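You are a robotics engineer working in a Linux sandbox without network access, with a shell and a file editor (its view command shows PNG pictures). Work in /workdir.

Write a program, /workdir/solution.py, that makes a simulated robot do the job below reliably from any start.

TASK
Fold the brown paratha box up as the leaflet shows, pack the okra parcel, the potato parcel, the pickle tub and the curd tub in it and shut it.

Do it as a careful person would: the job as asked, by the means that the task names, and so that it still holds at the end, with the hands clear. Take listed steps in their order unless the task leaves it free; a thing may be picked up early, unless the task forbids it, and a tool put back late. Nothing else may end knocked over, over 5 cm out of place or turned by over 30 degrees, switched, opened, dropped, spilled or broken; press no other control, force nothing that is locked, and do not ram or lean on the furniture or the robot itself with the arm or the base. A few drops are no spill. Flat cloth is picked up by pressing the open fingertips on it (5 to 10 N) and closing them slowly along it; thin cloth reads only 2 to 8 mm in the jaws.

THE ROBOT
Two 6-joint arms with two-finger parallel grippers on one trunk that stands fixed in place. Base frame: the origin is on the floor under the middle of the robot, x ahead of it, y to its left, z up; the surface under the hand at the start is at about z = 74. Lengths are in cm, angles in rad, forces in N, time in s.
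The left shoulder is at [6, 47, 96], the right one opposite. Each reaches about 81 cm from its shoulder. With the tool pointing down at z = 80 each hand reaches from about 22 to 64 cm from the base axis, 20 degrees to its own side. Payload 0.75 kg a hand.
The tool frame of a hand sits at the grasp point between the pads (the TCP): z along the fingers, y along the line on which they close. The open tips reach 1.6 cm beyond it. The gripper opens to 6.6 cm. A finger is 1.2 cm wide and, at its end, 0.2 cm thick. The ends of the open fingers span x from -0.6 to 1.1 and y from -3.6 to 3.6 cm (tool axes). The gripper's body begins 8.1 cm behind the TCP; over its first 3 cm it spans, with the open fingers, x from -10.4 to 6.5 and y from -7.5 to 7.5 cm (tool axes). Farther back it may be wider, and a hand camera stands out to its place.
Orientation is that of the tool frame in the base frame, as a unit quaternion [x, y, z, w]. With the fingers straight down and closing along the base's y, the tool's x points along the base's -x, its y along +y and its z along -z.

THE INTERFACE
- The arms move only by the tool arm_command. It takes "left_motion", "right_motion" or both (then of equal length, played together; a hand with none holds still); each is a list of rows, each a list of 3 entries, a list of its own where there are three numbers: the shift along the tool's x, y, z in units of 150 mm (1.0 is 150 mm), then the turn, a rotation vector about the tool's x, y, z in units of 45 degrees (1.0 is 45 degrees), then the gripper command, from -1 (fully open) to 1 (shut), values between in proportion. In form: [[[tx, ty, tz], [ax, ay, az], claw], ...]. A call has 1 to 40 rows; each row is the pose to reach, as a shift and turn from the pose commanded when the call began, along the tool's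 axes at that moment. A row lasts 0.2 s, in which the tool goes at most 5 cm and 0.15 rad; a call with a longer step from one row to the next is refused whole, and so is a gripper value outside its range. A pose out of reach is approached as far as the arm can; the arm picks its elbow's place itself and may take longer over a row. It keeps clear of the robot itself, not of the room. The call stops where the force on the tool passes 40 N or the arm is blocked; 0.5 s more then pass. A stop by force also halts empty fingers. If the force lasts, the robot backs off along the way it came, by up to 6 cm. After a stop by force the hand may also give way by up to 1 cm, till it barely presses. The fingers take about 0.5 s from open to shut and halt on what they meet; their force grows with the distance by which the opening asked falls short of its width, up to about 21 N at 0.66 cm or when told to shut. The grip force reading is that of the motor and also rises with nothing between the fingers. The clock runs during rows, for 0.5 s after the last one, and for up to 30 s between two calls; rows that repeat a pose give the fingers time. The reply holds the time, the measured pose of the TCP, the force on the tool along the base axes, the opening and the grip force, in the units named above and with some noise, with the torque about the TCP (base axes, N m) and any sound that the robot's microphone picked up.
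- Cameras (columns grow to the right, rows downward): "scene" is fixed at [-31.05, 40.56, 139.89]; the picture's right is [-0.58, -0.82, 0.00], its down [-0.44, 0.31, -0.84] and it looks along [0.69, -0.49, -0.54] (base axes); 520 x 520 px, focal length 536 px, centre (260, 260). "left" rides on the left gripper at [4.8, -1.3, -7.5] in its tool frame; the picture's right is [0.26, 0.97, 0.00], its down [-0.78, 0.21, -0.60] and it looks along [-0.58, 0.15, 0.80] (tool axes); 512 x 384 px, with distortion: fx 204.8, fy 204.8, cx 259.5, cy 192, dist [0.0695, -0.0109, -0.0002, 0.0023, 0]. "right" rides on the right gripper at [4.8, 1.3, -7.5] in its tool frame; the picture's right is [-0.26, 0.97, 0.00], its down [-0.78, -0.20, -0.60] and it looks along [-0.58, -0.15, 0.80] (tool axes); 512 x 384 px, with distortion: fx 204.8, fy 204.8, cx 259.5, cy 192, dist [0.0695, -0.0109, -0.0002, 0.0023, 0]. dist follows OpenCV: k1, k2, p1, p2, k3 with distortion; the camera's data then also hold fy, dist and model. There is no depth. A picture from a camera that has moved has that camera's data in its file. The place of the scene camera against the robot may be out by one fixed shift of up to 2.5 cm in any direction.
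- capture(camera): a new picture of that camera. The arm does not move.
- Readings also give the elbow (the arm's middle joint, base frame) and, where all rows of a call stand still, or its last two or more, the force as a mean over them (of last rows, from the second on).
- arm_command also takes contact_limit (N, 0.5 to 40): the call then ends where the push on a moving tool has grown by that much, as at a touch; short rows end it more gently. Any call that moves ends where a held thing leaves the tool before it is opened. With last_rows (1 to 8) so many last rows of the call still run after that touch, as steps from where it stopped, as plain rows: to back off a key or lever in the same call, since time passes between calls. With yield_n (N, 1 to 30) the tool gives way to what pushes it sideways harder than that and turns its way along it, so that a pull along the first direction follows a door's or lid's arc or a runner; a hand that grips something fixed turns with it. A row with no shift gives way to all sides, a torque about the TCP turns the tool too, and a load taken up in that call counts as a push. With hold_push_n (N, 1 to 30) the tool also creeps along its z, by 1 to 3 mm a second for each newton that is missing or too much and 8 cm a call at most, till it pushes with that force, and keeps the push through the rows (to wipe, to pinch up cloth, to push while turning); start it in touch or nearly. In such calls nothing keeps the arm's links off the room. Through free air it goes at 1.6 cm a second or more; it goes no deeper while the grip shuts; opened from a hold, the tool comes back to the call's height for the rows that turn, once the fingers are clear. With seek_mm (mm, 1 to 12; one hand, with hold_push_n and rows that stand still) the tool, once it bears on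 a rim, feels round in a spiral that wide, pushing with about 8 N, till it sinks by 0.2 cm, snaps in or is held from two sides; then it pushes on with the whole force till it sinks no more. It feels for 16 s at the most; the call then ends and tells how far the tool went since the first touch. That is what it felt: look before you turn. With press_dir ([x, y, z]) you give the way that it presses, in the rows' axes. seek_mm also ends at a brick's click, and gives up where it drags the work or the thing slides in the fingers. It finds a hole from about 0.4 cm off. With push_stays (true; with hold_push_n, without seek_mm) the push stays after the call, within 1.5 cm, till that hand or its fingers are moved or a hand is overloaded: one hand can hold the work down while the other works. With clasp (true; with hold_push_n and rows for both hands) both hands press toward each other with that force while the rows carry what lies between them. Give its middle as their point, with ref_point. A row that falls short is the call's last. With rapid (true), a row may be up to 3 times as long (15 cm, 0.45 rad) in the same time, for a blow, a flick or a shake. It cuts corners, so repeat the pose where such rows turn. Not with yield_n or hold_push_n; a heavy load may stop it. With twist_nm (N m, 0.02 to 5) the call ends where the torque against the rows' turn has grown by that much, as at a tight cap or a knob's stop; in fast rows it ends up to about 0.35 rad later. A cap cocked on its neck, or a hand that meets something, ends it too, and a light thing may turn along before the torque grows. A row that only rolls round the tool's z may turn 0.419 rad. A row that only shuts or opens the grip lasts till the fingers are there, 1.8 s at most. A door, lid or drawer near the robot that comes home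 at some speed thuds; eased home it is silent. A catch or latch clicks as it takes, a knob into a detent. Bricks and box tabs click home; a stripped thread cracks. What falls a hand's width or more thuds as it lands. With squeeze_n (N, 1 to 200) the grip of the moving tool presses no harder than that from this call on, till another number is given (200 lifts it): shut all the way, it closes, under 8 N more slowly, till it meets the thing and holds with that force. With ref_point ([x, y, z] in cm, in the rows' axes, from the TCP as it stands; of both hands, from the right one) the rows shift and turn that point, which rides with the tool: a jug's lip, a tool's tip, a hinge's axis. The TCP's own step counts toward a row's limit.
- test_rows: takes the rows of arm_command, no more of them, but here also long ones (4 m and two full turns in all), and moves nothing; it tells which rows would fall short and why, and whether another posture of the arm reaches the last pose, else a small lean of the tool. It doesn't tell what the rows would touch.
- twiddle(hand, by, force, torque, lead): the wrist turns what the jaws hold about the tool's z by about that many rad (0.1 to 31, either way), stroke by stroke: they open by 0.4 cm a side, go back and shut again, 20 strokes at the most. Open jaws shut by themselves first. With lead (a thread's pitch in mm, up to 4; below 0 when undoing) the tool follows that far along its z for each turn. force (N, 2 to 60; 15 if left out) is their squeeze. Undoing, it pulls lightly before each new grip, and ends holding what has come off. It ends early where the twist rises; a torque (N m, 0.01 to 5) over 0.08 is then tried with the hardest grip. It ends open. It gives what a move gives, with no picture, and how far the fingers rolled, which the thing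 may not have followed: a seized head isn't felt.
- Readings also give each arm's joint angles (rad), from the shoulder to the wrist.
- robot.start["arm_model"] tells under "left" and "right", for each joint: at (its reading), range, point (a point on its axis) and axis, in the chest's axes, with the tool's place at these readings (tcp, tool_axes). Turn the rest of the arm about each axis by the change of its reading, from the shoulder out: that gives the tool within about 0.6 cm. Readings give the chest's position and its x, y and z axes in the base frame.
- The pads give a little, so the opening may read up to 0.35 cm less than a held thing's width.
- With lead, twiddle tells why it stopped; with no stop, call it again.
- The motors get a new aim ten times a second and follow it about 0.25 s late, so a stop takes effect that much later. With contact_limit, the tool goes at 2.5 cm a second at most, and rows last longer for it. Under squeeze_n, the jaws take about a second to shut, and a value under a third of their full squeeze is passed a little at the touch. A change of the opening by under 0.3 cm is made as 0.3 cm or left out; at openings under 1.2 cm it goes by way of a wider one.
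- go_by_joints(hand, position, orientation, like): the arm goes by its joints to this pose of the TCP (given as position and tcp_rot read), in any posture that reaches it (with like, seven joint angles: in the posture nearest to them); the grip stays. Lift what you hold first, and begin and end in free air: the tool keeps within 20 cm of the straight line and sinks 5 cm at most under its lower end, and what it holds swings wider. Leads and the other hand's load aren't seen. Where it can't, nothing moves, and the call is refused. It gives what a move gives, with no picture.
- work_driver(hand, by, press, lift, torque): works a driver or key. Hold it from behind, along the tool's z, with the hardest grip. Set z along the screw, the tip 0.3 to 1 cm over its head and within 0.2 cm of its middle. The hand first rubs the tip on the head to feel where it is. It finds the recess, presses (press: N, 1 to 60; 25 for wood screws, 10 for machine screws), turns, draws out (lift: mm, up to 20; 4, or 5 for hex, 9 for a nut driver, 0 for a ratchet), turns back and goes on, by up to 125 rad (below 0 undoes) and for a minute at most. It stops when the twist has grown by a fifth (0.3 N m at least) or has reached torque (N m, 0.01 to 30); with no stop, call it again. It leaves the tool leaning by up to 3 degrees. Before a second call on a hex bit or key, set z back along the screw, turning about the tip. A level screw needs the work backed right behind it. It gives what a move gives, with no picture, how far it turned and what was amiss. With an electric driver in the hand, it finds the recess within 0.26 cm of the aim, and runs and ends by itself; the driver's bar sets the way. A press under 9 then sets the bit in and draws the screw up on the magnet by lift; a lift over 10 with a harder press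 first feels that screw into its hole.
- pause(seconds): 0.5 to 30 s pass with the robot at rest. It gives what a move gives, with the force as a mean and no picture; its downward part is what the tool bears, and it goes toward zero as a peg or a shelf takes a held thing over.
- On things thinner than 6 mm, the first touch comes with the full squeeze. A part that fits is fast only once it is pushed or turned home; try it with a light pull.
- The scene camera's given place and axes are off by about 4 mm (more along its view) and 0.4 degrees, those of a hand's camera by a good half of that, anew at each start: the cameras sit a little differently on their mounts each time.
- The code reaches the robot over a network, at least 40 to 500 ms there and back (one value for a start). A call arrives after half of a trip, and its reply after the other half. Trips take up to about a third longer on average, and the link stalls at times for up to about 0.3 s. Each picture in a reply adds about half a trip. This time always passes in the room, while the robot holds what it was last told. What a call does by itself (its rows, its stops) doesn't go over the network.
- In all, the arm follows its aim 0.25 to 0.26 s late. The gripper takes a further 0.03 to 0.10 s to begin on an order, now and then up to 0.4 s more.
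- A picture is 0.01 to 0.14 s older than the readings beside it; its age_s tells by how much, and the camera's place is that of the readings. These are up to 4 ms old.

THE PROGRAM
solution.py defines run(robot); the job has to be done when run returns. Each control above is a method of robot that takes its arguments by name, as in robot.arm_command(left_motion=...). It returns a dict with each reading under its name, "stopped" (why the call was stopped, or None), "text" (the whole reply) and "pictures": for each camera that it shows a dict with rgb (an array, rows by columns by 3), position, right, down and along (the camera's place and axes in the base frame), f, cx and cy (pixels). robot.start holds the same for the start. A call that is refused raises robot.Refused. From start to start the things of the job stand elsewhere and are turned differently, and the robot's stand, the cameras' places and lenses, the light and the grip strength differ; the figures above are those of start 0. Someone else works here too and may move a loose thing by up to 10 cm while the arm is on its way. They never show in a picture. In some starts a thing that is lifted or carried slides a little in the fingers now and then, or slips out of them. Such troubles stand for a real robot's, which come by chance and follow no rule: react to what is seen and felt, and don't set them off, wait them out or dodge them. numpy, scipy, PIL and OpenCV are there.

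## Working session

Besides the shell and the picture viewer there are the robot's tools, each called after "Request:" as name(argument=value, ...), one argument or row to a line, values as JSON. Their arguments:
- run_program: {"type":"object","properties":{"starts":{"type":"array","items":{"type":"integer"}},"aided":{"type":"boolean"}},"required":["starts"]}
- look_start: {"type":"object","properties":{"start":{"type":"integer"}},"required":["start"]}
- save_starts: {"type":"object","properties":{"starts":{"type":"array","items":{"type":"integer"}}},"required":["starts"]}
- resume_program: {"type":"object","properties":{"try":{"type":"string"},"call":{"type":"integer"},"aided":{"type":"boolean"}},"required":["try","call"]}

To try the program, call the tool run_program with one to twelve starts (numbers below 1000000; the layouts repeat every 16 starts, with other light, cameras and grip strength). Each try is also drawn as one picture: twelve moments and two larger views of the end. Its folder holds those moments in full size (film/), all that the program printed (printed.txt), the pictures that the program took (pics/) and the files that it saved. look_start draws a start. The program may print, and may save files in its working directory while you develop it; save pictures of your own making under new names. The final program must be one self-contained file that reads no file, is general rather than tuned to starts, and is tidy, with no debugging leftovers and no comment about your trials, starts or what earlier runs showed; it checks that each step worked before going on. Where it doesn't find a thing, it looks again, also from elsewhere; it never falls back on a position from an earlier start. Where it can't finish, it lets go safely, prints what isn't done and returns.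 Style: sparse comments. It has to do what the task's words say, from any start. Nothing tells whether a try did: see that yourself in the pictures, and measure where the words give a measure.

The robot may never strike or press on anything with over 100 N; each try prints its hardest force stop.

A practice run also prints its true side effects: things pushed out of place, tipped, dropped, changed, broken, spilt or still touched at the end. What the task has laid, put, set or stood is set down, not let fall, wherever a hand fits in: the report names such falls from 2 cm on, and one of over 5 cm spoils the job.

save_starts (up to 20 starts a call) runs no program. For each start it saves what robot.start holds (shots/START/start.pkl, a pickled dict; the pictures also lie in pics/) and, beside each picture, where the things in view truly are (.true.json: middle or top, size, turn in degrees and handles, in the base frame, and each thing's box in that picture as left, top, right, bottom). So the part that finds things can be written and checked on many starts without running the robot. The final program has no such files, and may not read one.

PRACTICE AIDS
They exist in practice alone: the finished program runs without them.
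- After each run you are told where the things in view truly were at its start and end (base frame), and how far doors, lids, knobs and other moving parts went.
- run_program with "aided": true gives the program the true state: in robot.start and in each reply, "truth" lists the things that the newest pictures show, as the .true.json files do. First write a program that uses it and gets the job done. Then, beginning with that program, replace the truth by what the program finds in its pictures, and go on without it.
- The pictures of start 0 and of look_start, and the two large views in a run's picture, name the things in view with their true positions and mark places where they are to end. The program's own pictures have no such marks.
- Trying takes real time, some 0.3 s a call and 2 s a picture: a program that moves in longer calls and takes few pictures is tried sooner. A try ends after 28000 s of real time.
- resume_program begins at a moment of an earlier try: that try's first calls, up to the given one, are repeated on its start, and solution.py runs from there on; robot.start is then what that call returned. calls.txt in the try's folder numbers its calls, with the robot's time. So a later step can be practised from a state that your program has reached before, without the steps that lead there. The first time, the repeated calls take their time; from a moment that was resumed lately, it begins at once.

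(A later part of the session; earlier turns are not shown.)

```bash
cd /workdir/src; cat kin.py room.py; cat works.py
```

```text
import collections
import copy
import itertools
import math
import re

import cv2
import numpy as np
from scipy.ndimage import distance_transform_edt, map_coordinates, maximum_filter
from scipy.optimize import least_squares
from scipy.spatial.transform import Rotation

cv2.setNumThreads(1)

HANDS = ("left", "right")
UP = np.array([0.0, 0.0, 1.0])
TABLE = 74.0
TRUNK = 17.4
FULL_GAP = 6.6


def partner(hand):
    return HANDS[hand == "left"]


def vec(*v):
    return np.array(v, float)


def unit(v):
    v = np.asarray(v, float)
    return v / np.linalg.norm(v)


def rot(v):
    return cv2.Rodrigues(np.asarray(v, float).reshape(3, 1))[0]


def rotvec(R):
    return Rotation.from_matrix(R).as_rotvec()


def rot_about(k, a):
    i, j = (k + 1) % 3, (k + 2) % 3
    R, c, s = np.zeros(np.shape(a) + (3, 3)), np.cos(a), np.sin(a)
    R[..., i, i], R[..., j, j], R[..., j, i], R[..., i, j], R[..., k, k] = c, c, s, -s, 1
    return R


def rot_y(a):
    return rot_about(1, a)


def rot_z(a):
    return rot_about(2, a)


def polar(degrees):
    return vec(math.cos(math.radians(degrees)), math.sin(math.radians(degrees)))


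def wrap(a):
    return (a + math.pi) % (2 * math.pi) - math.pi


def axes(z, y):
    """Tool orientation with the fingers along z, closing as nearly as possible along y."""
    z = unit(z)
    y = unit(np.asarray(y, float) - z * np.dot(y, z))
    return np.column_stack([np.cross(y, z), y, z])


DOWN = axes(-UP, (0, 1, 0))


class Arm:
    """Kinematics of one arm; `error` holds joint offsets, base turn and shift, camera turn and shift."""

    USED = [0, 1, 3, 4, 5, 6]
    STIFFNESS = np.array([7000.0, 24000.0, 20000.0, 12000.0, 16000.0, 3000.0])
    BULK = np.array([(-8.4, 0, -11.5), (3.35, 0, -8.7), (0, 0, -16.1)]
                    + [(x, sign * y, z) for x, y, z in ((0.25, 4.5, -6.2), (0, 4.8, -9.4), (0.2, 1.4, -0.4)) for sign in (1, -1)])

    def __init__(self, hand, start):
        model = start["arm_model"][hand]
        points = np.array(model["point"])
        self.sign = -1.0 if hand == "left" else 1.0
        self.shoulder = points[1] + np.round(start["chest position"], 1)
        self.upper = np.linalg.norm(points[3] - points[1])
        self.fore = np.linalg.norm(points[5] - points[3])
        self.hand = np.linalg.norm(np.array(model["tcp"]) - points[5])
        elbow = points[3] - points[1]
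        heading = self.sign * model["at"][0]
        reach = elbow[0] * math.cos(heading) + elbow[1] * math.sin(heading)
        self.crank = math.atan2(reach, elbow[2]) - model["at"][1]
        self.range = np.array(model["range"])[self.USED]
        self.error = np.zeros(18)

    def forward(self, q):
        q = np.moveaxis(q, -1, 0)
        turn = rot_z(self.sign * q[0])
        elbow = self.shoulder + (turn @ rot_y(q[1] + self.crank))[..., 2] * self.upper
        fore = turn @ rot_y(q[1] + q[2])
        R = fore @ rot_z(self.sign * q[3]) @ rot_y(q[4]) @ rot_z(self.sign * q[5])
        return elbow + fore[..., 2] * self.fore + R[..., 2] * self.hand, R

    def inverse(self, p, R, near=None):
        """Joint angles with the elbow up, and the reach that is left over."""
        d = p - R[..., 2] * self.hand - self.shoulder
        heading, slope = np.arctan2(d[..., 1], d[..., 0]), np.arctan2(np.hypot(d[..., 0], d[..., 1]), d[..., 2])
        spare = self.upper + self.fore - np.linalg.norm(d, axis=-1)
        far = self.upper + self.fore - np.maximum(spare, 0.15)
        inner = [np.arccos(np.clip((a * a + far * far - b * b) / (2 * a * far), -1, 1))
                 for a, b in ((self.upper, self.fore), (self.fore, self.upper))]
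        lift, fore = slope - inner[0] - self.crank, slope + inner[1]
        W = (rot_z(heading) @ rot_y(fore)).swapaxes(-1, -2) @ R
        roll, spin = np.arctan2(W[..., 1, 2], W[..., 0, 2]), np.arctan2(W[..., 2, 1], -W[..., 2, 0])
        bend = np.arccos(np.clip(W[..., 2, 2], -1, 1))
        q = np.stack([self.sign * heading, lift, fore - lift, self.sign * roll, bend, self.sign * spin], -1)
        if near is not None:
            flipped = np.r_[q[:3], q[3] + math.pi, -bend, q[5] + math.pi]
            q = min((near + wrap(o - near) for o in (q, flipped)), key=lambda o: np.abs(o - near).sum())
        return q, spare

    def give(self, q, force, at):
        """How far the soft joints must be driven past q to push with this force at a point of the tool."""
        p, R = self.forward(q)
        moved = [self.forward(q + d) for d in 1e-5 * np.eye(6)]
        return np.array([force @ (p1 - p + (R1 - R) @ at) for p1, R1 in moved]) / 1e-5 / self.STIFFNESS

    def droop(self, q):
        """How far the joints must be driven past q to bear the weight of the arm, and to overcome their friction."""
        fore = rot_y(q[1] + q[2])
        hand = fore @ rot_z(self.sign * q[3]) @ rot_y(q[4]) * self.hand
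        out = vec(self.upper * math.sin(q[1] + self.crank), self.fore * fore[0, 2], hand[0, 2])
        weight = vec(0, -out @ (0.24, 0.5, 0.15), -out @ (0, 0.18, 0.15), 0, 0.27 * hand[2, 0], 0)
        return weight / 1e3, vec(3.2, max(0.72 * abs(weight[1]) - 1.8, 5), 6.2, 2.8, 2.8, 2.3) / 1e3

    def true_pose(self, q, error=None):
        e = self.error if error is None else error
        p, R = self.forward(q + e[:6])
        base = rot(e[6:9])
        return self.shoulder + base @ (p - self.shoulder) + e[9:12], base @ R

    def joints_for(self, p, R, near=None):
        e = self.error
        base = rot(e[6:9])
        q, spare = self.inverse(self.shoulder + (p - e[9:12] - self.shoulder) @ base, base.T @ R,
                                None if near is None else near + e[:6])
        return q - e[:6], spare

    def off_trunk(self, p, R):
        """How far a pose, as the robot reads it, is from where the robot begins to shy away from its own trunk."""
        return p[..., 0] + (R[..., 0, :] @ self.BULK.T).min(-1) - TRUNK - 3.65

    def slack(self, p, R, pressing=False):
        """By about how many cm a pose is clear of the limits of the arm; takes arrays of poses too."""
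        q, spare = self.joints_for(p, R)
        low, high = self.range[:, 0], self.range[:, 1] - (0, 0.025 * pressing, 0, 0, 0, 0)
        limits = 14 * np.minimum(q - low, high - q).min(-1) - 0.2
        wrist = 12 * np.minimum(q[..., 4] - 0.3, 2.0 - np.abs(q[..., 3]))
        return np.minimum.reduce([spare - 0.3, limits, wrist, self.off_trunk(*self.forward(q))])

    def corrected(self, q, p, R, error=None):
        """The true place of a frame on the gripper that reads as (p, R) at joint angles q."""
        p0, R0 = self.forward(q)
        p1, R1 = self.true_pose(q, error)
        return p1 + R1 @ R0.T @ (p - p0), R1 @ R0.T @ R

    def camera(self, q, p, R, error=None):
        e = self.error if error is None else error
        p, R = self.corrected(q, p, R, e)
        return p + R @ e[15:18], R @ rot(e[12:15])


class Room:
    """A map of the table: its near edge, and how far each place is from what stands on it."""

    CELLS = np.mgrid[0:101, -100:61, TABLE:TABLE + 1].transpose(1, 2, 3, 0)[:, :, 0]
    HAND = np.array([(x, y, z) for x, y in ((-10.4, 0), (6.5, 0), (2.5, 7.5), (2.5, -7.5), (-2.5, 7.5), (-2.5, -7.5)) for z in (-8.1, -12)]
                    + [(0.4, 3.5, 1.6), (0.4, -3.5, 1.6), (0.4, 5, -3), (0.4, -5, -3)])

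    def __init__(self, views, card):
        seen, bare, brown = (sum(view.sample(getattr(view, kind), view.project(self.CELLS)) > 0.5 for view in views)
                             for kind in ("clear", "bare", "evidence"))
        table = bare > 0.3 * seen
        under = card.hidden((self.CELLS - UP).reshape(-1, 3), card.at(0, 0, 1e4), card.state).reshape(seen.shape)
        free = table | ((cv2.dilate(np.uint8(under), np.ones((5, 5))) > 0) & (bare + brown > 0.5 * seen))
        self.edge = np.median(cv2.medianBlur(np.uint8(free), 3)[:, 30:130].argmax(0))
        free[:int(self.edge) + 3] = True
        free = cv2.morphologyEx(cv2.medianBlur(np.uint8(free), 3), cv2.MORPH_CLOSE, np.ones((3, 3)))
        free = cv2.morphologyEx(free, cv2.MORPH_OPEN, np.ones((5, 5))) > 0
        self.distance = np.where(free, distance_transform_edt(free) - 0.5, 0.5 - distance_transform_edt(~free))

    def clearance(self, points):
        """Above the tray's rim, takes things to rise from their outline no more steeply than the leaflet's stand."""
        level = map_coordinates(self.distance, [points[..., 0], points[..., 1] + 100], order=1, mode="nearest")
        height = points[..., 2] - TABLE
        return (level + 0.73 * np.clip(3 * (height - 1.3), 0, height)).min(-1)

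    def hand_slack(self, arm, p, R):
        points = p[..., None, :] + self.HAND @ R.swapaxes(-1, -2)
        backed = np.where(points[..., 2] < TABLE + 0.6, points[..., 0] - self.edge - 1, np.inf).min(-1)
        inboard = 77 - np.abs(p[..., 1] - arm.hand * R[..., 1, 2])
        return np.minimum.reduce([arm.slack(p, R, True), self.clearance(points) - 0.5, backed, inboard])

    def box_slack(self, points):
        off_trunk = np.where(points[..., 2] > TABLE + 0.7, points[..., 0] - TRUNK - 1.2, np.inf).min(-1)
        return np.minimum.reduce([self.clearance(points) - 0.5, off_trunk, points[..., 0].mean(-1) - self.edge - 3.5])


def flap_edge(width, angle):
    """The outer lower edge of a raised flap: how far out from its crease and how high."""
    a = math.radians(angle)
    return vec(width * math.cos(a) + 0.1 * math.sin(a), width * math.sin(a) - 0.1 * math.cos(a) + 0.1)


class Fold(Work):
    """Overbends a flap in strokes: one fingertip holds the card down, the other finger moves the flap."""

    LEAN, HAIR, tries = 41, 0.014, 20

    def __init__(self, shop, name, middle, out, side, width, peak, enough, spots):
        self.name, self.middle, self.out, self.side = name, middle, out, side
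        self.width, self.peak, self.enough, self.spots = width, peak, enough, spots
        self.title, self.unsure, self.shapes = "fold the " + name, {name: (0, 111)}, [{name: 20}, {name: 90}]
        self.options = list(itertools.product((0, 10, -10, 20, -20), spots))
        self.stance = max(3.2, 0.5 - flap_edge(width, peak) @ (1, math.tan(math.radians(self.LEAN))))
        self.reached = self.began = self.strokes = 0
        super().__init__(shop)

    def cost(self, option):
        return super().cost(option) + 0.15 * self.spots.index(option[1])

    def crease(self, card, skew, spot):
        return Crease(card, np.add(self.middle, spot * np.abs(self.out[::-1])), self.out, self.side, skew)

    def poses(self, card, *option):
        k, out = self.crease(card, *option), flap_edge(self.width, self.rest())[0]
        clear, lean = (0.4, -2.2) if self.flat() else (0.9, 0)
        poses = [k.pose(0, 1, 14, 0, FULL_GAP), k.pose(1, out + clear, 0.2, lean, FULL_GAP)]
        poses += [k.pose(-1, -inside, 0.2, lean, gap)
                  for inside, lean, gap in ((1, 14, 6), (3, 24, 6), (1, 38, 5.5), (3, self.LEAN, 5), (self.stance + 0.4, self.LEAN, 1))]
        return [(self.hand, p, R) for p, R, _ in poses]

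    def rest(self):
        return self.card[self.name] if self.card[self.name] > 6 else 0

    def load(self):
        """How far what the flap carries stands out beyond its edge, and how high."""
        return 0.0, 0.0

    def flat(self):
        return flap_edge(self.width, self.rest())[1] + self.load()[1] < 0.9

    def done(self):
        overbent = self.reached > self.peak - 12 or self.began > self.enough
        return overbent and self.rest() > self.enough - 7 * (self.strokes > 1)

    def gained(self):
        return self.rest() > self.began + 5

    def do(self, *option):
        k, rest, flat = self.crease(self.card, *option), self.rest(), self.flat()
        self.began, self.trim = rest, np.zeros(3)
        inside, depth = self.pick(k, rest) if flat else self.take(k, rest)
        if rest and not flat:
            self.reached = self.bend(k, rest, inside, depth)
        else:
            self.reached = self.swing(k, rest + (16 if flat else 3), inside, depth) if self.rig.squeeze(self.hand) > 2.5 else 0
        self.strokes += self.reached > self.peak - 12
        self.card[self.name] = max(rest, 0.61 * (self.reached - 16))
        if self.reached > 130:
            self.shop.touched({name: (-84, 0) for name, panel in Card.PANELS.items() if panel[0] == self.name})
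        self.release(k, self.shop.aside(self, option)[1:])

    def pick(self, k, rest):
        """Pinches a flat flap by its edge, with the outer fingertip a hair above the table, and lifts it a little."""
        rig, hand, (out, depth), lean = self.rig, self.hand, flap_edge(self.width, rest), -2.2
        self.go(*(k.pose(1, out + 0.4, height, lean, FULL_GAP) for height in (2.5, 0.45)), within=0.1, squeeze_n=200)
        inside, table = rig.gap(hand) - out - 0.4, np.inf
        for force in (6, 14):
            self.bear(k, [k.pose(-1, -inside, 0.17, lean, rig.gap(hand), FULL_GAP)] * 2, -force * UP)
        for _ in range(9):
            outer, inner = self.tip(k, 1)[1], self.tip(k, -1)[1]
            if inner > 0.9:
                raise Balked
            table = min(table, outer)
            if outer > table + self.HAIR and inner - outer < 0.2:
                break
            lean += max(0.2, 5 * (inner - outer - 0.135 + self.HAIR))
            self.bear(k, [k.pose(-1, -inside, 0.17, lean, rig.gap(hand), FULL_GAP)], -20 * UP)
        inside, push = -self.tip(k, -1)[0], -20 * UP - 6 * k.out
        gap = inside + out
        for _ in range(3):
            self.bear(k, [k.pose(-1, -inside, 0.17, lean, gap, gap - 0.55)] * 3, push, squeeze_n=8)
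            gap = rig.gap(hand)
            if rig.squeeze(hand) > 3.5:
                break
        k.point = k.point + (self.tip(k, 1)[0] - out + 0.05) * k.out
        inside = -self.tip(k, -1)[0]
        self.bear(k, [k.pose(-1, -inside, 0.17, lean + more, gap, gap - 0.6) for more in (0.4, 0.8, 1.3, 2, 3, 5, 7.5)], push, turn=0.14)
        return inside, depth

    def take(self, k, rest):
        """Sets the fingers astride the flap; tells how far inside the one stands and how deep the other has the edge."""
        rig, hand = self.rig, self.hand
        (out, depth), (overhang, rim) = flap_edge(self.width, rest), self.load()
        gap, far = min(FULL_GAP, out + self.stance), max(out, 0.1) + overhang
        self.go(*(k.pose(1, far + 0.9, height, 0, gap) for height in (depth + rim + 2.5, 0.8)), squeeze_n=200)
        self.go(k.pose(1, far - 0.2, min(0.6, depth + rim - 0.5), 0, gap), step=0.45)
        k.point = k.point + min(self.tip(k, 1)[0] - far - 0.05, 0.2) * k.out
        inside = rig.gap(hand) - far
        for force in (6, 12):
            self.bear(k, [k.pose(-1, -inside, 0.17, 0, rig.gap(hand), gap)] * 2, -force * UP)
        if depth < 1.5:
            self.bear(k, [k.pose(-1, -inside, 0.17, 0, inside + out, inside + out - 0.6)] * 3, -18 * UP, squeeze_n=6)
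            k.point = k.point + (self.tip(k, 1)[0] - out + 0.05) * k.out
        if self.tip(k, -1)[1] > 0.9:
            raise Balked
< truncated lines 321-355 >
...ut
            if angles[-1] < 105 and lag > least + 0.45:
                break
            reached, least = angles[-1], min(least, lag)
        return min(reached, 120 + 12 * inside)

    def release(self, k, away):
        """Lets the flap spring back; the inner fingertip holds the box meanwhile, unless the flap lies on it."""
        rig, hand = self.rig, self.hand
        along, fingers, gap = self.tip(k, -1)[0], rig.pose(hand)[1][:, 2], rig.gap(hand)
        lean = min(self.LEAN, math.degrees(math.atan2(fingers @ k.out, -fingers[2])))
        if gap > 1.6:
            self.bear(k, [k.pose(-1, along, 0.17, lean, wider) for wider in np.arange(FULL_GAP, min(gap, 6.5), -0.4)[::-1]], -18 * UP)
            ways = [k.pose(-1, along - 0.2, 1.5, lean, FULL_GAP)]
        else:
            ways = [k.pose(-1, along, 0.9, lean, gap, rig.opening[hand])] * 2
            ways += [k.pose(-1, along, 0.9, lean, wider) for wider in np.arange(FULL_GAP, gap + 0.6, -0.8)[::-1]]
            ways += [k.pose(-1, along, 1.0, max(0, min(lean, self.rest() - 80)), FULL_GAP)]
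        self.move(*ways, k.pose(-1, along + 0.3, 8 + 0.6 * self.load()[1], 0, FULL_GAP), away)


class FrontWall(Fold):
    """Raises the front wall, with its inner wall already bent, far enough for a finger to get under it."""

    def __init__(self, shop):
        super().__init__(shop, "front wall", (0, 9.95), (0, 1), -1, 5.72, 68, 22, (-2, 0, 2))
        self.unsure = {"front wall": (0, 60), "left side": (62, 100), "right side": (62, 100)}
        self.shapes = [{}]

    def load(self):
        return max(0, 5.1 * math.cos(math.radians(self.rest() + self.card["wall top"] + self.card["inner wall"] + 2))), 5.1

    def done(self):
        return self.rest() > self.enough


class Ear(Work):
    """Turns an ear in: one fingertip stands inside the corner, the other sweeps round it."""

    ANCHOR, PEAK, BEHIND = vec(-2.3, -2.6), 135, [(3.7, 0.1), (2.9, 1.5), (1.6, 2.7)]
    options = [(0, 1), (0, -1)]

    def __init__(self, shop, sx, sy):
        self.signs, side = vec(sx, sy), "left" if sx > 0 else "right"
        self.name = "%s %s ear" % (side, "front" if sy > 0 else "back")
        self.title, self.unsure = "turn in the " + self.name, {self.name: (-84, 111), side + " side": (62, 100)}
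        super().__init__(shop)

    def cost(self, option):
        return super().cost(option) + 0.5 * (option[1] < 0)

    def pose(self, card, way, finger, height):
        span = np.subtract(finger, self.ANCHOR)
        k = Crease(card, self.signs * (self.ANCHOR + (9.6, 9.7)), self.signs * unit(span), -way * self.signs[1])
        return k, k.pose(-1, 0, height, 4, min(FULL_GAP, np.linalg.norm(span)))

    def sweep(self, angle):
        clear = 0.85 - 0.75 * min(1, angle / 110)
        return max(3.0, self.ANCHOR @ polar(angle + 90)) * polar(angle + 90) + clear * polar(angle)

    def poses(self, card, _, way):
        stations = [(self.BEHIND[0], 14), (self.BEHIND[0], 0.2)] + [(self.sweep(angle), 0.2) for angle in (0, 70, self.PEAK)]
        return [(self.hand, *self.pose(card, way, *station)[1][:2]) for station in stations]

    def done(self):
        return self.card[self.name] > 55

    def check(self, option):
        self.shop.hover(self, option)
        return self.done() or super().check(option)

    def do(self, _, way):
        def pose(finger, height):
            return self.pose(self.card, way, finger, height)

        self.go(*(pose(self.BEHIND[0], height)[1] for height in (7, 1.0)), squeeze_n=200)
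        k, down = pose(self.BEHIND[0], 0.17)
        self.trim = np.zeros(3)
        for force in (4, 14):
            self.bear(k, [down] * 2, -force * UP)
        if self.tip(k, -1)[1] > 0.9:
            raise Balked
        steps = [pose(finger, 0.17) for finger in self.BEHIND[1:] + [self.sweep(angle) for angle in range(0, self.PEAK + 1, 15)]]
        for i in range(0, len(steps), 2):
            self.bear(steps[i][0], [step[1] for step in steps[i:i + 2]], -18 * UP, 0.5)
        self.card[self.name] = 72
        opened = [(self.sweep(self.PEAK), 0.8)] * 2 + [(self.ANCHOR + gap * polar(120), 0.8) for gap in (1.2, 2.2)]
        self.move(*(pose(*station)[1] for station in opened + [((-2.6, 3.6), 1), ((-2.6, 3.6), 8)]), step=1.5)


class Roll(Work):
    """The right hand holds the floor down; the left raises the front wall, rolls the inner wall over and pinches
    both together. Then the right presses on their top till the tabs click."""

    hand, title = "left", "roll the front wall over and latch it"
    options = list(itertools.product(((-25, -25), (-15, -15), (-33, -33), (-15, -33)), (-1.5, -3.5), (12, 0, 22)))
    shapes, unsure = [{}, {"front wall": 10}], {"front wall": (15, 65), "left side": (62, 100), "right side": (62, 100)}
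    LOCKS = ["front wall", "wall top", "inner wall", "left side", "right side", "left front ear", "right front ear"]

    def cost(self, option):
        (first, last), spot, hold_skew = option
        return self.handicap[option] + abs(last + 25) / 12 + (first - last) / 45 + abs(spot + 1.5) / 5 + abs(hold_skew - 12) / 25

    @staticmethod
    def wall(card, skews, spot, angle=0):
        """The crease of the front wall; the hand may slant further along it while the inner wall comes down."""
        return Crease(card, (spot, 9.95), (0, 1), -1, np.interp(angle, (40, 90), skews))

    @staticmethod
    def rests(card, hold_skew):
        """Where the right hand presses: on the floor and on the top of the wall."""
        return Crease(card, (1.5, -7.5), (1, 0), -1, hold_skew), Crease(card, (7, 9.6), (1, 0), -1)

    @staticmethod
    def under(angle, clear=0.0):
        """The place of a fingertip whose finger bears the front wall at this angle."""
        steep = max(angle, 55)
        along, height = 5.72 * polar(angle) - 1.4 * polar(steep) + (0.1 + clear) * polar(steep - 90)
        return vec(along, max(height + 0.1, 0.55))

    @staticmethod
    def rolling(k, angle):
        """One finger behind the front wall, the other tip on the inner wall as it points down by this angle."""
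        s = np.clip(angle / 60, 0, 1)
        inner = vec(0.3 - 0.75 * s, 5.75 - 0.45 * s) - 4 * polar(angle) + 0.1 * polar(angle + 90)
        lean, along = math.radians(np.interp(angle, (-15, 40, 70, 90), (33, 22, 10, 4))), 0.4 - 0.3 * s
        return k.between(vec(along, inner[1] - (along - inner[0]) * math.tan(lean)), inner, 0.2)

    @staticmethod
    def pinching(k):
        return k.pose(1, 0.1, 1.0, -1, 0.65, 0)

    def poses(self, card, skews, spot, hold_skew):
        k, (hold, top) = self.wall(card, skews, spot), self.rests(card, hold_skew)
        left = [k.pose(1, *self.under(angle, 0.7), lean, FULL_GAP) for angle, lean in ((18, -35), (86, -43))]
        left += [self.rolling(self.wall(card, skews, spot, angle), angle) for angle in (-15, 40, 90)]
        left += [self.pinching(self.wall(card, skews, spot, 90))]
        right = [hold.pose(0, 0, height, 0, 3) for height in (15, 0.2)] + [top.pose(0, 0, height, -30, 0) for height in (9, 5.5)]
        return [("right", p, R) for p, R, _ in right] + [("left", p, R) for p, R, _ in left]

    def done(self):
        return bool(self.card.locked)

    def follow(self, ways, trimmed, **options):
        """Moves on by a little; what the hand falls short of along some directions is added to the next move."""
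        self.move(*[(p + self.trim, R, gap) for p, R, gap in ways], step=0.5, **options)
        lack = ways[-1][0] - self.rig.pose(self.hand)[0]
        self.trim = self.trim + 0.6 * sum(np.clip(lack @ direction, -0.5, 0.5) * direction for direction in trimmed)
        if lack[2] < -2.0:
            raise Balked

    def do(self, skews, spot, hold_skew):
        rig, card, shop = self.rig, self.card, self.shop
        hold, _ = self.rests(card, hold_skew)
        self.go(hold.pose(0, 0, 8, 0, 3), hold.pose(0, 0, 1, 0, 3), hand="right")
        for force in (5, 20):
            self.move(*[hold.pose(0, 0, 0.2, 0, 3)] * 2, hand="right", push=-force * UP, at=hold.offset(0, 3))
        shop.fly("left", *shop.vantage("left", card.at(0, 8), card.at(-5, 23, 21)))
        if shop.track("left") < shop.SEEN:
            raise Balked
        k, (_, top) = self.wall(card, skews, spot), self.rests(card, hold_skew)
        first = self.under(card["front wall"], 0.7)
        shop.fly("left", *k.pose(1, *(first + 7 * polar(55)), -35, FULL_GAP))
        self.go(k.pose(1, *first, -35, FULL_GAP), step=2, squeeze_n=200)
        self.trim, rig.clicks = np.zeros(3), 0
        for angles in np.array_split(np.linspace(card["front wall"], 75, 9), 3) + [(80,), (83,), (85,), (86,)]:
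            self.follow([k.pose(1, *self.under(angle), np.interp(angle, (60, 83), (-35, -43)), FULL_GAP) for angle in angles], (k.out, UP))
        card["front wall"] = 48
        self.follow([k.pose(1, *self.under(86), -42, 5.6)] * 2, (k.out, UP))
        for angles in np.split(np.arange(-15, 91, 5), (1, 2, 3, 4, 5, 7, 9, 12, 15, 18, 21)):
            self.follow([self.rolling(self.wall(card, skews, spot, angle), angle) for angle in angles], (k.out,), push=-3 * UP)
        k, card["wall top"] = self.wall(card, skews, spot, 90), 28
        self.move(*[self.pinching(k)] * 3, squeeze_n=7)
        if self.latch(k, top):
            card.locked = self.LOCKS
            for name in self.LOCKS:
                card[name] = 90
        rig.grip("left", 3 if card.locked else FULL_GAP)
        self.move(k.pose(0, -0.2, 11, -10, rig.opening["left"]))

    def latch(self, k, top):
        """Presses on the top of the wall, whose place the pinching hand gives; tells if both tabs clicked."""
        rig = self.rig
        p, R = rig.goal("right")
        self.move((p + 9 * UP, R), hand="right")
        middle = top.point + (self.tip(k, 0)[0] + 0.23) * k.out
        for aside in (0, -0.5, 0.5):
            top.point = middle + aside * k.out
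            self.go(top.pose(0, 0, 9, -30, 0), top.pose(0, 0, 6.5, -30, 0), hand="right", within=0.08)
            for force in (3, 12, 20, 27, 33, 38, 44, 50, 50):
                rig.move("right", *[top.pose(0, 0, 5.5, -30, 0)] * 2, push=-force * UP)
                if rig.clicks > 1 or self.tip(top, 0, "right")[1] < 4.9:
                    break
            self.move(top.pose(0, 0, 9, -30, 0), hand="right")
            if rig.clicks > 1:
                return True
        return False


class Held(Work):
    """A step for which the left hand stands astride the front wall and presses on the floor of the box."""

    @staticmethod
    def holding(card, skew, height):
        k = Crease(card, (-2.5, 9.72), (0, 1), -1, skew)
        return k, k.pose(-1, -1.1, height, 5, 2.6)

    def cost(self, option):
        return self.handicap[option] + abs(option[0] + 20) / 25

    def poses(self, card, skew, *option):
        look = Crease(card, (-5, -14), (0, -1), 1).pose(0, 0, 17, 0, 0)
        return ([("right", p, R) for p, R, _ in [look] + self.reaching(card, *option)]
                + [("left", *self.holding(card, skew, height)[1][:2]) for height in (11, 0.2)])

    def do(self, skew, *option):
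        rig, shop = self.rig, self.shop
        k, down = self.holding(self.card, skew, 0.17)
        above, entry, low = (self.holding(self.card, skew, height)[1] for height in (11, 6.5, 1))
        shop.fly("left", *above)
        self.go(entry, hand="left")
        self.go(low, hand="left", step=2)
        for force in (5, 20):
            self.move(down, down, hand="left", push=-force * UP, at=k.offset(-1, 2.6))
        if self.tip(k, -1, "left")[1] > 0.9 or shop.track("right") < shop.SEEN:
            raise Balked
        self.work(*option)
        self.move(low, above, hand="left")


class BackEars(Held):
    """Overbends the back ears, so that they rest out of the back wall's way."""

    title = "set the back ears square"
    options = list(itertools.product((-25, -12, -35), (-12, 0, 12), (25, 12, 0)))
    unsure = {"left back ear": (50, 111), "right back ear": (50, 111)}

    def cost(self, option):
        return super().cost(option) + abs(option[1] + 12) / 60 + abs(option[2] - 25) / 60

    @staticmethod
    def pushing(card, sign, skew, angle, height=3.7, clear=0.0):
        normal = polar(-angle)
        x, y = 3.2 * polar(-angle - 90) + normal * (0.1 + clear + vec(0.6, 0.45))
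        return Crease(card, (sign * (9.6 + x), y - 9.7), (0, -1), 1, skew).pose(0, 0, height, 0, 0)

    def reaching(self, card, *skews):
        return [self.pushing(card, sign, skew, angle) for sign, skew in zip((1, -1), skews) for angle in (70, 166)]

    def done(self):
        return min(self.card[name] for name in self.unsure) > 81

    def work(self, *skews):
        for sign, skew, name in zip((1, -1), skews, self.unsure):
            first = min(self.card[name], 70)
            self.go(*(self.pushing(self.card, sign, skew, first, height, 1) for height in (9, 3.7)))
            self.move(*(self.pushing(self.card, sign, skew, angle) for angle in (80, 95, 110, 125, 140, 155, 166)), step=0.6)
            self.card[name] = 90
            self.move(*(self.pushing(self.card, sign, skew, *way) for way in ((130,), (90,), (80, 3.7, 0.5), (80, 9, 0.5))), step=1.5)


class BackWall(Held):
    """Takes the lid by its flap and swings it over the box, which creases the back wall."""

    title, tries = "raise the back wall", 2
    options = list(itertools.product((-25, -12, -35), (0, 12, -12)))
    shapes = [{"back wall": 10}, {"back wall": 90}]
    unsure = {"back wall": (0, 60), "lid": (-30, 30), "lid flap": (40, 100)}

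    def cost(self, option):
        return super().cost(option) + abs(option[1]) / 25

    @staticmethod
    def swung(card, skew, angle, gap=0, up=0.0, pull=-0.15):
        flap = (24.5 + pull) * polar(angle) + (2.4 + up) * polar(min(angle + 63, 135))
        return Crease(card, (0, -9.95), (0, -1), 1, skew).pose(0, *flap, min(angle - 27, 45), gap)

    def reaching(self, card, skew):
        return [self.swung(card, skew, angle) for angle in range(0, 104, 17)]

    def done(self):
        return lid_end(self.card)[1] > 2.2

    def work(self, skew):
        card = self.card
        first = math.degrees(math.atan2(*lid_end(card)[::-1]))
        self.shop.fly("right", *self.swung(card, skew, first, 3, 9, 0))
        self.go(self.swung(card, skew, first, 3, 0, 0), step=2)
        self.rig.grip("right", 0, squeeze_n=200)
        self.move(*(self.swung(card, skew, angle) for angle in np.linspace(first, 103, 21)))
        self.move(*(self.swung(card, skew, angle) for angle in range(95, 29, -5)))
        self.rig.grip("right", 3)
        card["back wall"], card["lid"] = 20, -2
        self.move(self.swung(card, skew, 30, 3, 6))


def on_lid(wall, lid, distance, off=0.0):
    """A place on the lid's outside, as seen along the back wall's lower crease."""
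    return 5.28 * polar(wall) + distance * polar(wall + lid) + off * polar(wall + lid - 90) + (0, 0.1)


def lid_end(card):
    return on_lid(card["back wall"], card["lid"], 19.22)
```

```bash
cd /workdir/src; cat probes/stuck.py probes/guard.py; cat job.py main.py; cat t11.py; sed -n 1,200p dbg.py
```

```text
def setup(robot):
    global SPY
    SPY = Spy(robot); job = SPY.job = Job(SPY)
    errors, job.eyes.tints, _, edge, dist = pickle.load(open("/workdir/v/rec93_307.pkl", "rb"))
    for h in HANDS: job.rig.arms[h].error = errors[h]
    room = Room.__new__(Room); room.edge, room.distance = edge, dist
    card = job.eyes.card; card.state = pickle.load(open("/workdir/v/c307.pkl", "rb")); card.locked = Roll.LOCKS
    job.shop = Shop(job.rig, job.eyes, room)
    log(robot.start["text"])
    return job
def full(rig):
    log("   q", rig.joints("right"), [l[:400] for l in rig.reading["text"].split("\n") if not l.startswith(("time", "left_", "right_", "left j", "right j", "chest"))], rig.reading["stopped"])
@after(Rig, "play")
def _(rig, ok, *a, **k): full(rig)
def run(robot):
    job = setup(robot); rig = job.rig; arm = rig.arms["right"]
    def state(tag):
        p, R = rig.read_pose("right"); log(tag, "read", p, "off_trunk %.2f" % arm.off_trunk(p, R), "gap", rig.gap("right"))
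    def probe(tag):
        p, R = rig.read_pose("right")
        for d in ((0, 0, 0), (0, 0, 1), (0, 0, 4), (-1, 0, 4), (-2, 0, 4), (-3, 0, 4), (1, 0, 1), (2, 0, 1), (0, 0, 10), (-2, 0, 10), (-3, 0, 10), (-4, 0, 10)):
            r = robot.test_rows(right_motion=[[(R.T @ np.array(d, float) / 15).tolist(), [0, 0, 0], -1]])
            log("   ", tag, d, "model %.1f" % arm.off_trunk(p + d, R), [l[:200] for l in r["text"].split("\n") if not l.startswith(("time", "left_", "right_", "left j", "right j", "chest", "stops"))][:2])
    try:
        state("start"); probe("a")
        p, R = rig.pose("right")
        rig.move("right", (p + (1.5, 0, 1), R), (p + (1.5, 0, 3), R, 6.6), (p + (1.5, 0, 4), R, 6.6)); state("lifted")
        rig.pin("right"); state("pinned"); probe("b")
        p, R = rig.pose("right")
        rig.move("right", (p + (-6, 0, 0), R), step=2); state("driven in")
        for _ in range(2):
            log("fly", rig.fly("right", vec(34.6, -46, 90), DOWN, over=85)); state("after fly")
            job.shop.withdraw(); state("after withdraw")
    except Exception as e:
        log("FAIL", repr(e), traceback.format_exc())
    log("END")


class Job:
    def __init__(self, robot):
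        self.rig = Rig(robot)
        self.eyes = Eyes(self.rig)
        self.shop = None
        self.steps = [self.survey, self.sides, self.ears, self.inner_wall, self.front_wall, self.roll, self.lid_flaps,
                      self.back_ears, self.back_wall, self.pack, self.shut]

    def survey(self):
        views = self.eyes.calibrate()
        self.shop = Shop(self.rig, self.eyes, Room(views, self.eyes.card))

    def easiest_first(self, works):
        shop = self.shop
        while works:
            here = shop.card.place[None]
            work = max(works, key=lambda w: shop.rate(w, here)[2][0] + 3 * min(shop.room_for(w.shapes, here)[0], 0))
            shop.carry_out(work)
            works.remove(work)

    def sides(self):
        self.easiest_first([Fold(self.shop, name + " side", (9.6 * s, 0), (s, 0), s, 5.19, 171, 87, (2, -2, -5, 5))
                            for name, s in (("left", 1), ("right", -1))])

    def ears(self):
        self.easiest_first([Ear(self.shop, sx, sy) for sx in (-1, 1) for sy in (1, -1)])

    def inner_wall(self):
        self.shop.carry_out(Fold(self.shop, "inner wall", (0, 15.375), (0, 1), -1, 5.315, 152, 65, (-2, 0, 2)))

    def front_wall(self):
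        self.shop.carry_out(FrontWall(self.shop))

    def roll(self):
        self.shop.carry_out(Roll(self.shop))

    def lid_flaps(self):
        works = [Fold(self.shop, name + " lid wing", (9.24 * s, -26.5), (s, 0), s, 4.52, 174, 88, (0, 2, -2))
                 for name, s in (("left", 1), ("right", -1))]
        self.easiest_first(works + [Fold(self.shop, "lid flap", (0, -34.45), (0, -1), 1, 4.49, 120, 55, (0, 2, -2))])

    def back_ears(self):
        self.shop.carry_out(BackEars(self.shop))

    def back_wall(self):
        try:
            self.shop.carry_out(BackWall(self.shop))
        except Trouble:
            self.back_ears()
            self.shop.carry_out(BackWall(self.shop))

    def pack(self):
        self.shop.carry_out(Pack(self.shop, order()))

    def shut(self):
        self.shop.carry_out(Shut(self.shop))
        for hand in HANDS:
            self.rig.park(hand, self.shop.over)


def run(robot):
    job = Job(robot)
    for number, step in enumerate(job.steps):
        try:
            step()
        except (Trouble, Balked, robot.Refused) as trouble:
            print("Stopped:", str(trouble) or "a hand was held up on its way")
            print("Not done:", ", ".join(step.__name__.replace("_", " ") for step in job.steps[number:]))
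            if job.shop:
                job.shop.withdraw(1.2 if step == job.pack else FULL_GAP)
            return
    print("The box is folded, packed and shut.")
"""smoke test with a robot that follows its commands"""
from lib import *
import traceback
class Refused(Exception): pass
class Bot:
    Refused=Refused
    def __init__(s,i):
        s.start=start(i); s.r={k:v for k,v in s.start.items() if k not in("pictures","arm_model")}
        s.arms={h:Arm(h,s.start) for h in HANDS}
        s.q={h:np.array(s.r[h+"_joint angles"])[Arm.USED] for h in HANDS}
        s.calls=s.rows=s.pics=0; s.width={h:0 for h in HANDS}; s.click=0; s.worst=9; s.where=""
    def arm_command(s,left_motion=None,right_motion=None,**kw):
        h="left" if left_motion else "right"; m=left_motion or right_motion
        assert 1<=len(m)<=40
        a=s.arms[h]; p0,R0=a.forward(s.q[h]); p,R=p0,R0
        for t,w,c in m:
            p1,R1=p0+R0@np.array(t)*15,R0@rot(np.array(w)*math.pi/4)
            assert np.linalg.norm(p1-p)<=5 and np.linalg.norm(rotvec(R.T@R1))<=0.15 and -1<=c<=1 and np.isfinite(t+w).all()
            p,R=p1,R1; s.q[h],spare=a.inverse(p,R,s.q[h])
            lim=min(14*np.minimum(s.q[h]-a.range[:,0],a.range[:,1]-s.q[h]).min(),spare,a.off_trunk(p,R)+0.5)
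            if lim<0: print("      LIMIT",s.calls,h,p,"%.1f"%lim,s.q[h],[f.name for f in traceback.extract_stack()[-7:-2]]) if s.where!=s.calls else 0; s.where=s.calls
        q=np.zeros(7); q[Arm.USED]=s.q[h]; s.calls+=1; s.rows+=len(m)
        s.r=dict(s.r,stopped=None,text="heard: click, click" if s.click else ""); s.r[h+"_joint angles"]=list(q); s.r[h+"_position"]=list(p)
        s.r[h+"_finger_gap"]=max(min(3.3-3.39*c,6.6),s.width[h]); s.r[h+"_finger_force"]=9; s.r[h+"_ft_force"]=[0,0,20]
        return s.r
    def go_by_joints(s,hand,position,orientation,like):
        s.q[hand]=np.array(like)[Arm.USED]; s.calls+=1
        s.r=dict(s.r,stopped=None,text=""); s.r[hand+"_joint angles"]=list(like); s.r[hand+"_position"]=list(position); return s.r
class V:
    def __init__(s): s.clear=s.bare=np.ones((9,9))
    def project(s,p): return p[...,:2]*0+4
    sample=staticmethod(View.sample)
def view(self,hand): B.pics+=1; return V()
Eyes.view=view
Arm.give=lambda *a:np.zeros(6)
Arm.droop=lambda *a:(np.zeros(6),np.zeros(6))
Card.track=lambda self,view,unsure:0.9
Card.score=lambda self,view,state:state[self.index('lid')]-abs(state[1]+23)/1e3
def spot(self,view,near,reach):
    t=TRUE[self.name]
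    if np.linalg.norm(t[:2]-near[:2])>reach+1: return 0,vec(*near[:3],0)
    return 0.9,vec(*t[:2],near[2],t[3])
Item.spot=spot
Pack.recheck=lambda *a:None
_b=Pack.bring
def bring(self,hand,item,p,R):
    B.width[hand]=B.r[hand+"_finger_gap"]=item.WIDTH; ok=_b(self,hand,item,p,R); B.width[hand]=0
    return ok
Pack.bring=bring
_rc=Pack.recheck
def recheck(self,view): TRUE[self.last[0].name]=self.last[4].copy()
Pack.recheck=recheck
_r=Pack.route
def route(self,item):
    t=time.time(); w=self.last=_r(self,item); print("      route",w[0].name,w[1],w[2],w[3]*(1,1,1,57.3),w[4]*(1,1,1,57.3),"%.1fs"%(time.time()-t)); return w
Pack.route=route
_l=Roll.latch
def latch(self,*a):
    B.click=1; r=_l(self,*a); B.click=0; return r
Roll.latch=latch
_h=Held.do
def hdo(self,*o): _h(self,*o)
Held.do=hdo
_p=Shop.plan
def plan(self,work):
    t=time.time(); pl=_p(self,work); b,s,m=self.rate(work,self.card.place[None]); room=self.room_for(work.shapes,self.card.place[None])[0]
    if pl or s[0]<0.3 or room<0: print("   ",work.title[-22:],work.options[b[0]],"slack %.1f room %.1f"%(s[0],room),*(("->",np.round(pl[1]*(1,1,57.3)),pl[2]) if pl else ()),"%.1fs"%(time.time()-t))
    return pl
Shop.plan=plan
for i in map(int,sys.argv[1].split(',')):
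    B=Bot(i); J=Job(B); room=Room.__new__(Room); room.edge,room.distance,J.eyes.card.state,err=pickle.load(open(f'/tmp/room{i}.pkl','rb'))
    T=pickle.load(open(f'/tmp/truth{i}.pkl','rb'))
    TRUE={n:vec(*T[n]["centre"][:2],74,math.radians(T[n].get("yaw",0))) for n in [o.name for o in order()]}
    for h in HANDS: J.rig.arms[h].error=err[h]; J.rig.give_up(h)
    J.shop=Shop(J.rig,J.eyes,room); print(i,J.eyes.card.place*(1,1,57.3))
    out=[]
    for s in J.steps[1:]:
        c=B.calls,B.rows,B.pics
        try: s()
        except Exception: traceback.print_exc(limit=-3); break
        out.append("%s %d/%d/%d"%(s.__name__,B.calls-c[0],B.rows-c[1],B.pics-c[2]))
    print("  ",*out)


import sys, types, pickle, os, time as _time, traceback
np.set_printoptions(precision=2, suppress=True, linewidth=250)
_log = open("log.txt", "w", buffering=1)
def log(*a):
    print(*a, file=_log)
_STD = ("stops so far", "time", "left_", "right_", "left j", "right j", "chest")
_short = lambda k: "".join(w[0] for w in k.split())
class Spy:
    def __init__(s, robot):
        s.robot, s.start, s.Refused, s.calls, s.truth, s.rig, s.unsure = robot, robot.start, robot.Refused, 0, {}, None, ()
        s.take(robot.start); s.shown, s.until = {}, 1e9
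    def take(s, r):
        for t in r.get("truth") or []:
            s.truth[t["name"].replace("brown paratha box ", "")] = dict(t, call=s.calls)
    def brief(s):
        b = s.truth.get("brown paratha box")
        if not b: return ""
        return "| %s %.0f %s " % (b["centre"], (b["yaw"] % 360) - 180, b["tilt"] or "") + " ".join("%s=%.0f" % (_short(k), t["now"]) for k, t in sorted(s.truth.items()) if "now" in t and abs(t["now"]) > 0.9 and t["call"] == s.calls)
    def moved(s):
        out = ""
        for k, t in s.truth.items():
            if "now" not in t and "centre" in t and k != "brown paratha box":
                v = np.r_[t["centre"], t.get("yaw", 0) / 15, t.get("tilt", 0) / 15]
                if k in s.shown and np.abs(v - s.shown[k]).max() > 0.15: out += " MOVED %s %s y%.0f t%.0f" % (k, t["centre"], t.get("yaw", 0), t.get("tilt", 0))
                if k not in s.shown or np.abs(v - s.shown[k]).max() > 0.15: s.shown[k] = v
        return out
    def __getattr__(s, name):
        def call(**kw):
            r = getattr(s.robot, name)(**kw)
            s.calls += 1; s.take(r)
            if name == "arm_command" and s.rig:
                rig = s.rig; rig.reading = r
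                h = "left" if "left_motion" in kw else "right"
                extra = [l[:110] for l in r["text"].split("\n") if not l.startswith(_STD)]
                p, R = rig.pose(h); g, G = rig.goal(h)
                log(s.calls, "t%.1f" % r["time"], h[0], len(kw[h + "_motion"]), "at", p, "err", p - g, np.degrees(rotvec(R @ G.T)).round(1), "F", rig.force(h), "gap", rig.gap(h), r[h + "_finger_force"], *extra, s.brief() + s.moved())
            return r
        return call
SPY = None
def after(cls, name):
    def deco(f):
        old = getattr(cls, name)
        def new(self, *a, **k):
            out = old(self, *a, **k); f(self, out, *a, **k); return out
        setattr(cls, name, new)
    return deco
def before(cls, name):
    def deco(f):
        old = getattr(cls, name)
        def new(self, *a, **k):
            f(self, *a, **k); return old(self, *a, **k)
        setattr(cls, name, new)
    return deco
def true_state(card):
    T = SPY.truth; s = card.state.copy()
    if "brown paratha box" not in T: return s
    b = T["brown paratha box"]
    s[:2] = b["centre"][:2]; s[5] = wrap(math.radians(b["yaw"] + 180))
    for n in card.NAMES[1:]:
        if n in T: s[card.index(n)] = math.radians(T[n].get("now", 0))
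    return s
def compare(card, *tag):
    s = true_state(card); e = card.state - s
    log("SEE", SPY.calls, *tag, card.state[:2], "%.0f" % math.degrees(card.heading), "err", e[:2], "%.1f" % math.degrees(wrap(e[5])),
        " ".join("%s=%.0f/%.0f" % (_short(n), card[n], math.degrees(s[card.index(n)])) for n in card.NAMES[1:] if abs(wrap(e[card.index(n)])) > 0.09 or n in getattr(SPY, "unsure", ())))
@after(Rig, "__init__")
def _(rig, out, robot): SPY.rig = rig
@after(Rig, "look")
def _(rig, pic, camera):
    ok, jpg = cv2.imencode(".png", np.asarray(pic["rgb"], np.uint8))
    pickle.dump(dict(pic=dict(pic, rgb=jpg), truth=SPY.truth, error={h: a.error for h, a in rig.arms.items()}, state=SPY.eyes.card.state.copy(), unsure=dict(SPY.job.shop.unsure) if SPY.job.shop else {}, locked=SPY.eyes.card.locked, tints=SPY.eyes.tints[camera].astype(np.float32) if camera in HANDS else None), open("p%04d.pkl" % SPY.calls, "wb"))
@after(Eyes, "__init__")
def _(eyes, out, rig): SPY.eyes = eyes
@after(Eyes, "sighting")
def _(eyes, s, view):
    if not s: log("CAL no sighting", SPY.calls)
@after(Eyes, "adjust")
def _(eyes, ok, S):
    if not ok or len(S) > 15: log("CAL", SPY.calls, len(S), ok)
@after(Eyes, "calibrate")
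def _(eyes, out):
    compare(eyes.card, "calibrated")
def name_of(w): return getattr(w, "title", type(w).__name__)
@after(Shop, "track")
def _(shop, share, hand):
    SPY.unsure = tuple(shop.unsure); compare(shop.card, hand[0] + str(len(shop.views)), "share %.2f" % share)
@after(Shop, "plan")
def _(shop, plan, work):
    b, s, m = shop.rate(work, shop.card.place[None])
    log("PLAN", SPY.calls, name_of(work), "here", work.options[b[0]], "slack %.1f room %.1f" % (s[0], shop.room_for(work.shapes, shop.card.place[None])[0]), *(("->", plan[1] * (1, 1, 57.3), plan[2]) if plan else ()))
@before(Shop, "withdraw")
def _(shop, *a): log("BALK", SPY.calls, traceback.format_exc().strip().split("\n")[-6:-2])
import random
@after(Fold, "take")
def _(w, out, k, rest): log("TAKE", SPY.calls, w.name, "rest %.0f inside %.1f depth %.2f" % (rest, *out), "skew", k.skew)
@after(Fold, "pick")
def _(w, out, k, rest): log("TAKE", SPY.calls, w.name, "rest %.0f inside %.1f depth %.2f" % (rest, *out), "skew", k.skew, "pick sq %.1f" % w.rig.squeeze(w.hand))
@after(Fold, "swing")
def _(w, out, *a): log("BEND", SPY.calls, "to %.0f" % out)
@after(Pack, "recheck")
def _(w, *a): SPY.unsure = (); compare(w.card, "recheck share 0.00")
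@after(Fold, "bend")
def _(w, out, *a): log("BEND", SPY.calls, "to %.0f" % out)
@before(Shop, "hover")
def _(shop, *a):
    if shop.rig.reading["time"] > SPY.until: SPY.until = 1e9; raise Trouble("time is up")
@before(Pack, "fetch")
def _(w, *a):
    if w.rig.reading["time"] > SPY.until: SPY.until = 1e9; raise Trouble("time is up")
@after(Pack, "route")
def _(w, r, item): log("ROUTE", SPY.calls, r[0].name, r[1], r[2], r[3] * (1, 1, 1, 57.3), r[4] * (1, 1, 1, 57.3))
@after(Pack, "sight")
def _(w, ok, item, view, near, reach):
    t = SPY.truth.get(item.name)
    if t and (ok or reach < 20):
        e = item.place[:3] - vec(*t["centre"][:2], t["foot_top_z"][0]) if ok else ""
        log("ITEM", SPY.calls, item.name, ok, "%.2f" % item.score, t["centre"], "err", e, "%.0f" % math.degrees(wrap(2 * (item.place[3] - math.radians(t["yaw"]))) / 2) if ok and "parcel" in item.name else "")
@after(Pack, "bring")
def _(w, ok, hand, item, *a): log("BRING", SPY.calls, item.name, ok, w.rig.gap(hand))
BUDGET = dict(survey=400, sides=420, ears=280, inner_wall=220, front_wall=170, roll=300, lid_flaps=520, back_ears=130, back_wall=250, pack=520, shut=220)
def save(job, k):
    robot, job.rig.robot = job.rig.robot, None
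    views, job.shop.views = job.shop.views, []
    pickle.dump((dict(job.__dict__, steps=None), SPY.calls, SPY.truth), open("ck%d.pkl" % k, "wb"))
    job.rig.robot, job.shop.views = robot, views
    log("CK", k, "call", SPY.calls, "t %.0f" % job.rig.reading["time"], "real %.0f" % (_time.time() - _T0), "next", job.steps[k].__name__ if k < len(job.steps) else "")
_T0 = _time.time()
_m = sys.modules["sol"] = types.ModuleType("sol")
for _n, _c in list(globals().items()):
    if isinstance(_c, type) and _c.__module__ == Rig.__module__ and _c is not Rig or _c is Rig: setattr(_m, _n, _c)
for _c in vars(_m).values():
    if isinstance(_c, type): _c.__module__ = "sol"
def drive(robot, last=99, resume=None):
    global SPY
    SPY = Spy(robot); job = SPY.job = Job(SPY); first = 0
    if robot.start["time"] > 5:
        import glob
        for f in glob.glob("/workdir/runs/%s/ck*.pkl" % resume):
            d, calls, truth = pickle.load(open(f, "rb"))
            if abs(d["rig"].reading["time"] - robot.start["time"]) < 6 and np.abs(d["rig"].joints("right") - job.rig.joints("right")).max() < 0.01:
                first = int(re.search(r"ck(\d+)", f)[1]); job.__dict__.update(d, steps=job.steps)
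                job.rig.robot, job.rig.reading, SPY.calls, SPY.rig, SPY.eyes = SPY, robot.start, calls, job.rig, job.eyes
                SPY.truth = dict(truth, **SPY.truth); break
        else: log("FAIL no checkpoint"); return
    for k in range(first, min(last, len(job.steps))):
        SPY.until = job.rig.reading["time"] + BUDGET[job.steps[k].__name__]
        try:
            job.steps[k]()
        except Exception as e:
            log("FAIL", SPY.calls, job.steps[k].__name__, repr(e))
            if not isinstance(e, Trouble): log(traceback.format_exc())
            if not job.shop: return
            job.shop.withdraw()
        save(job, k + 1)
        if job.rig.reading["time"] > 2800: break
    log("END")
```

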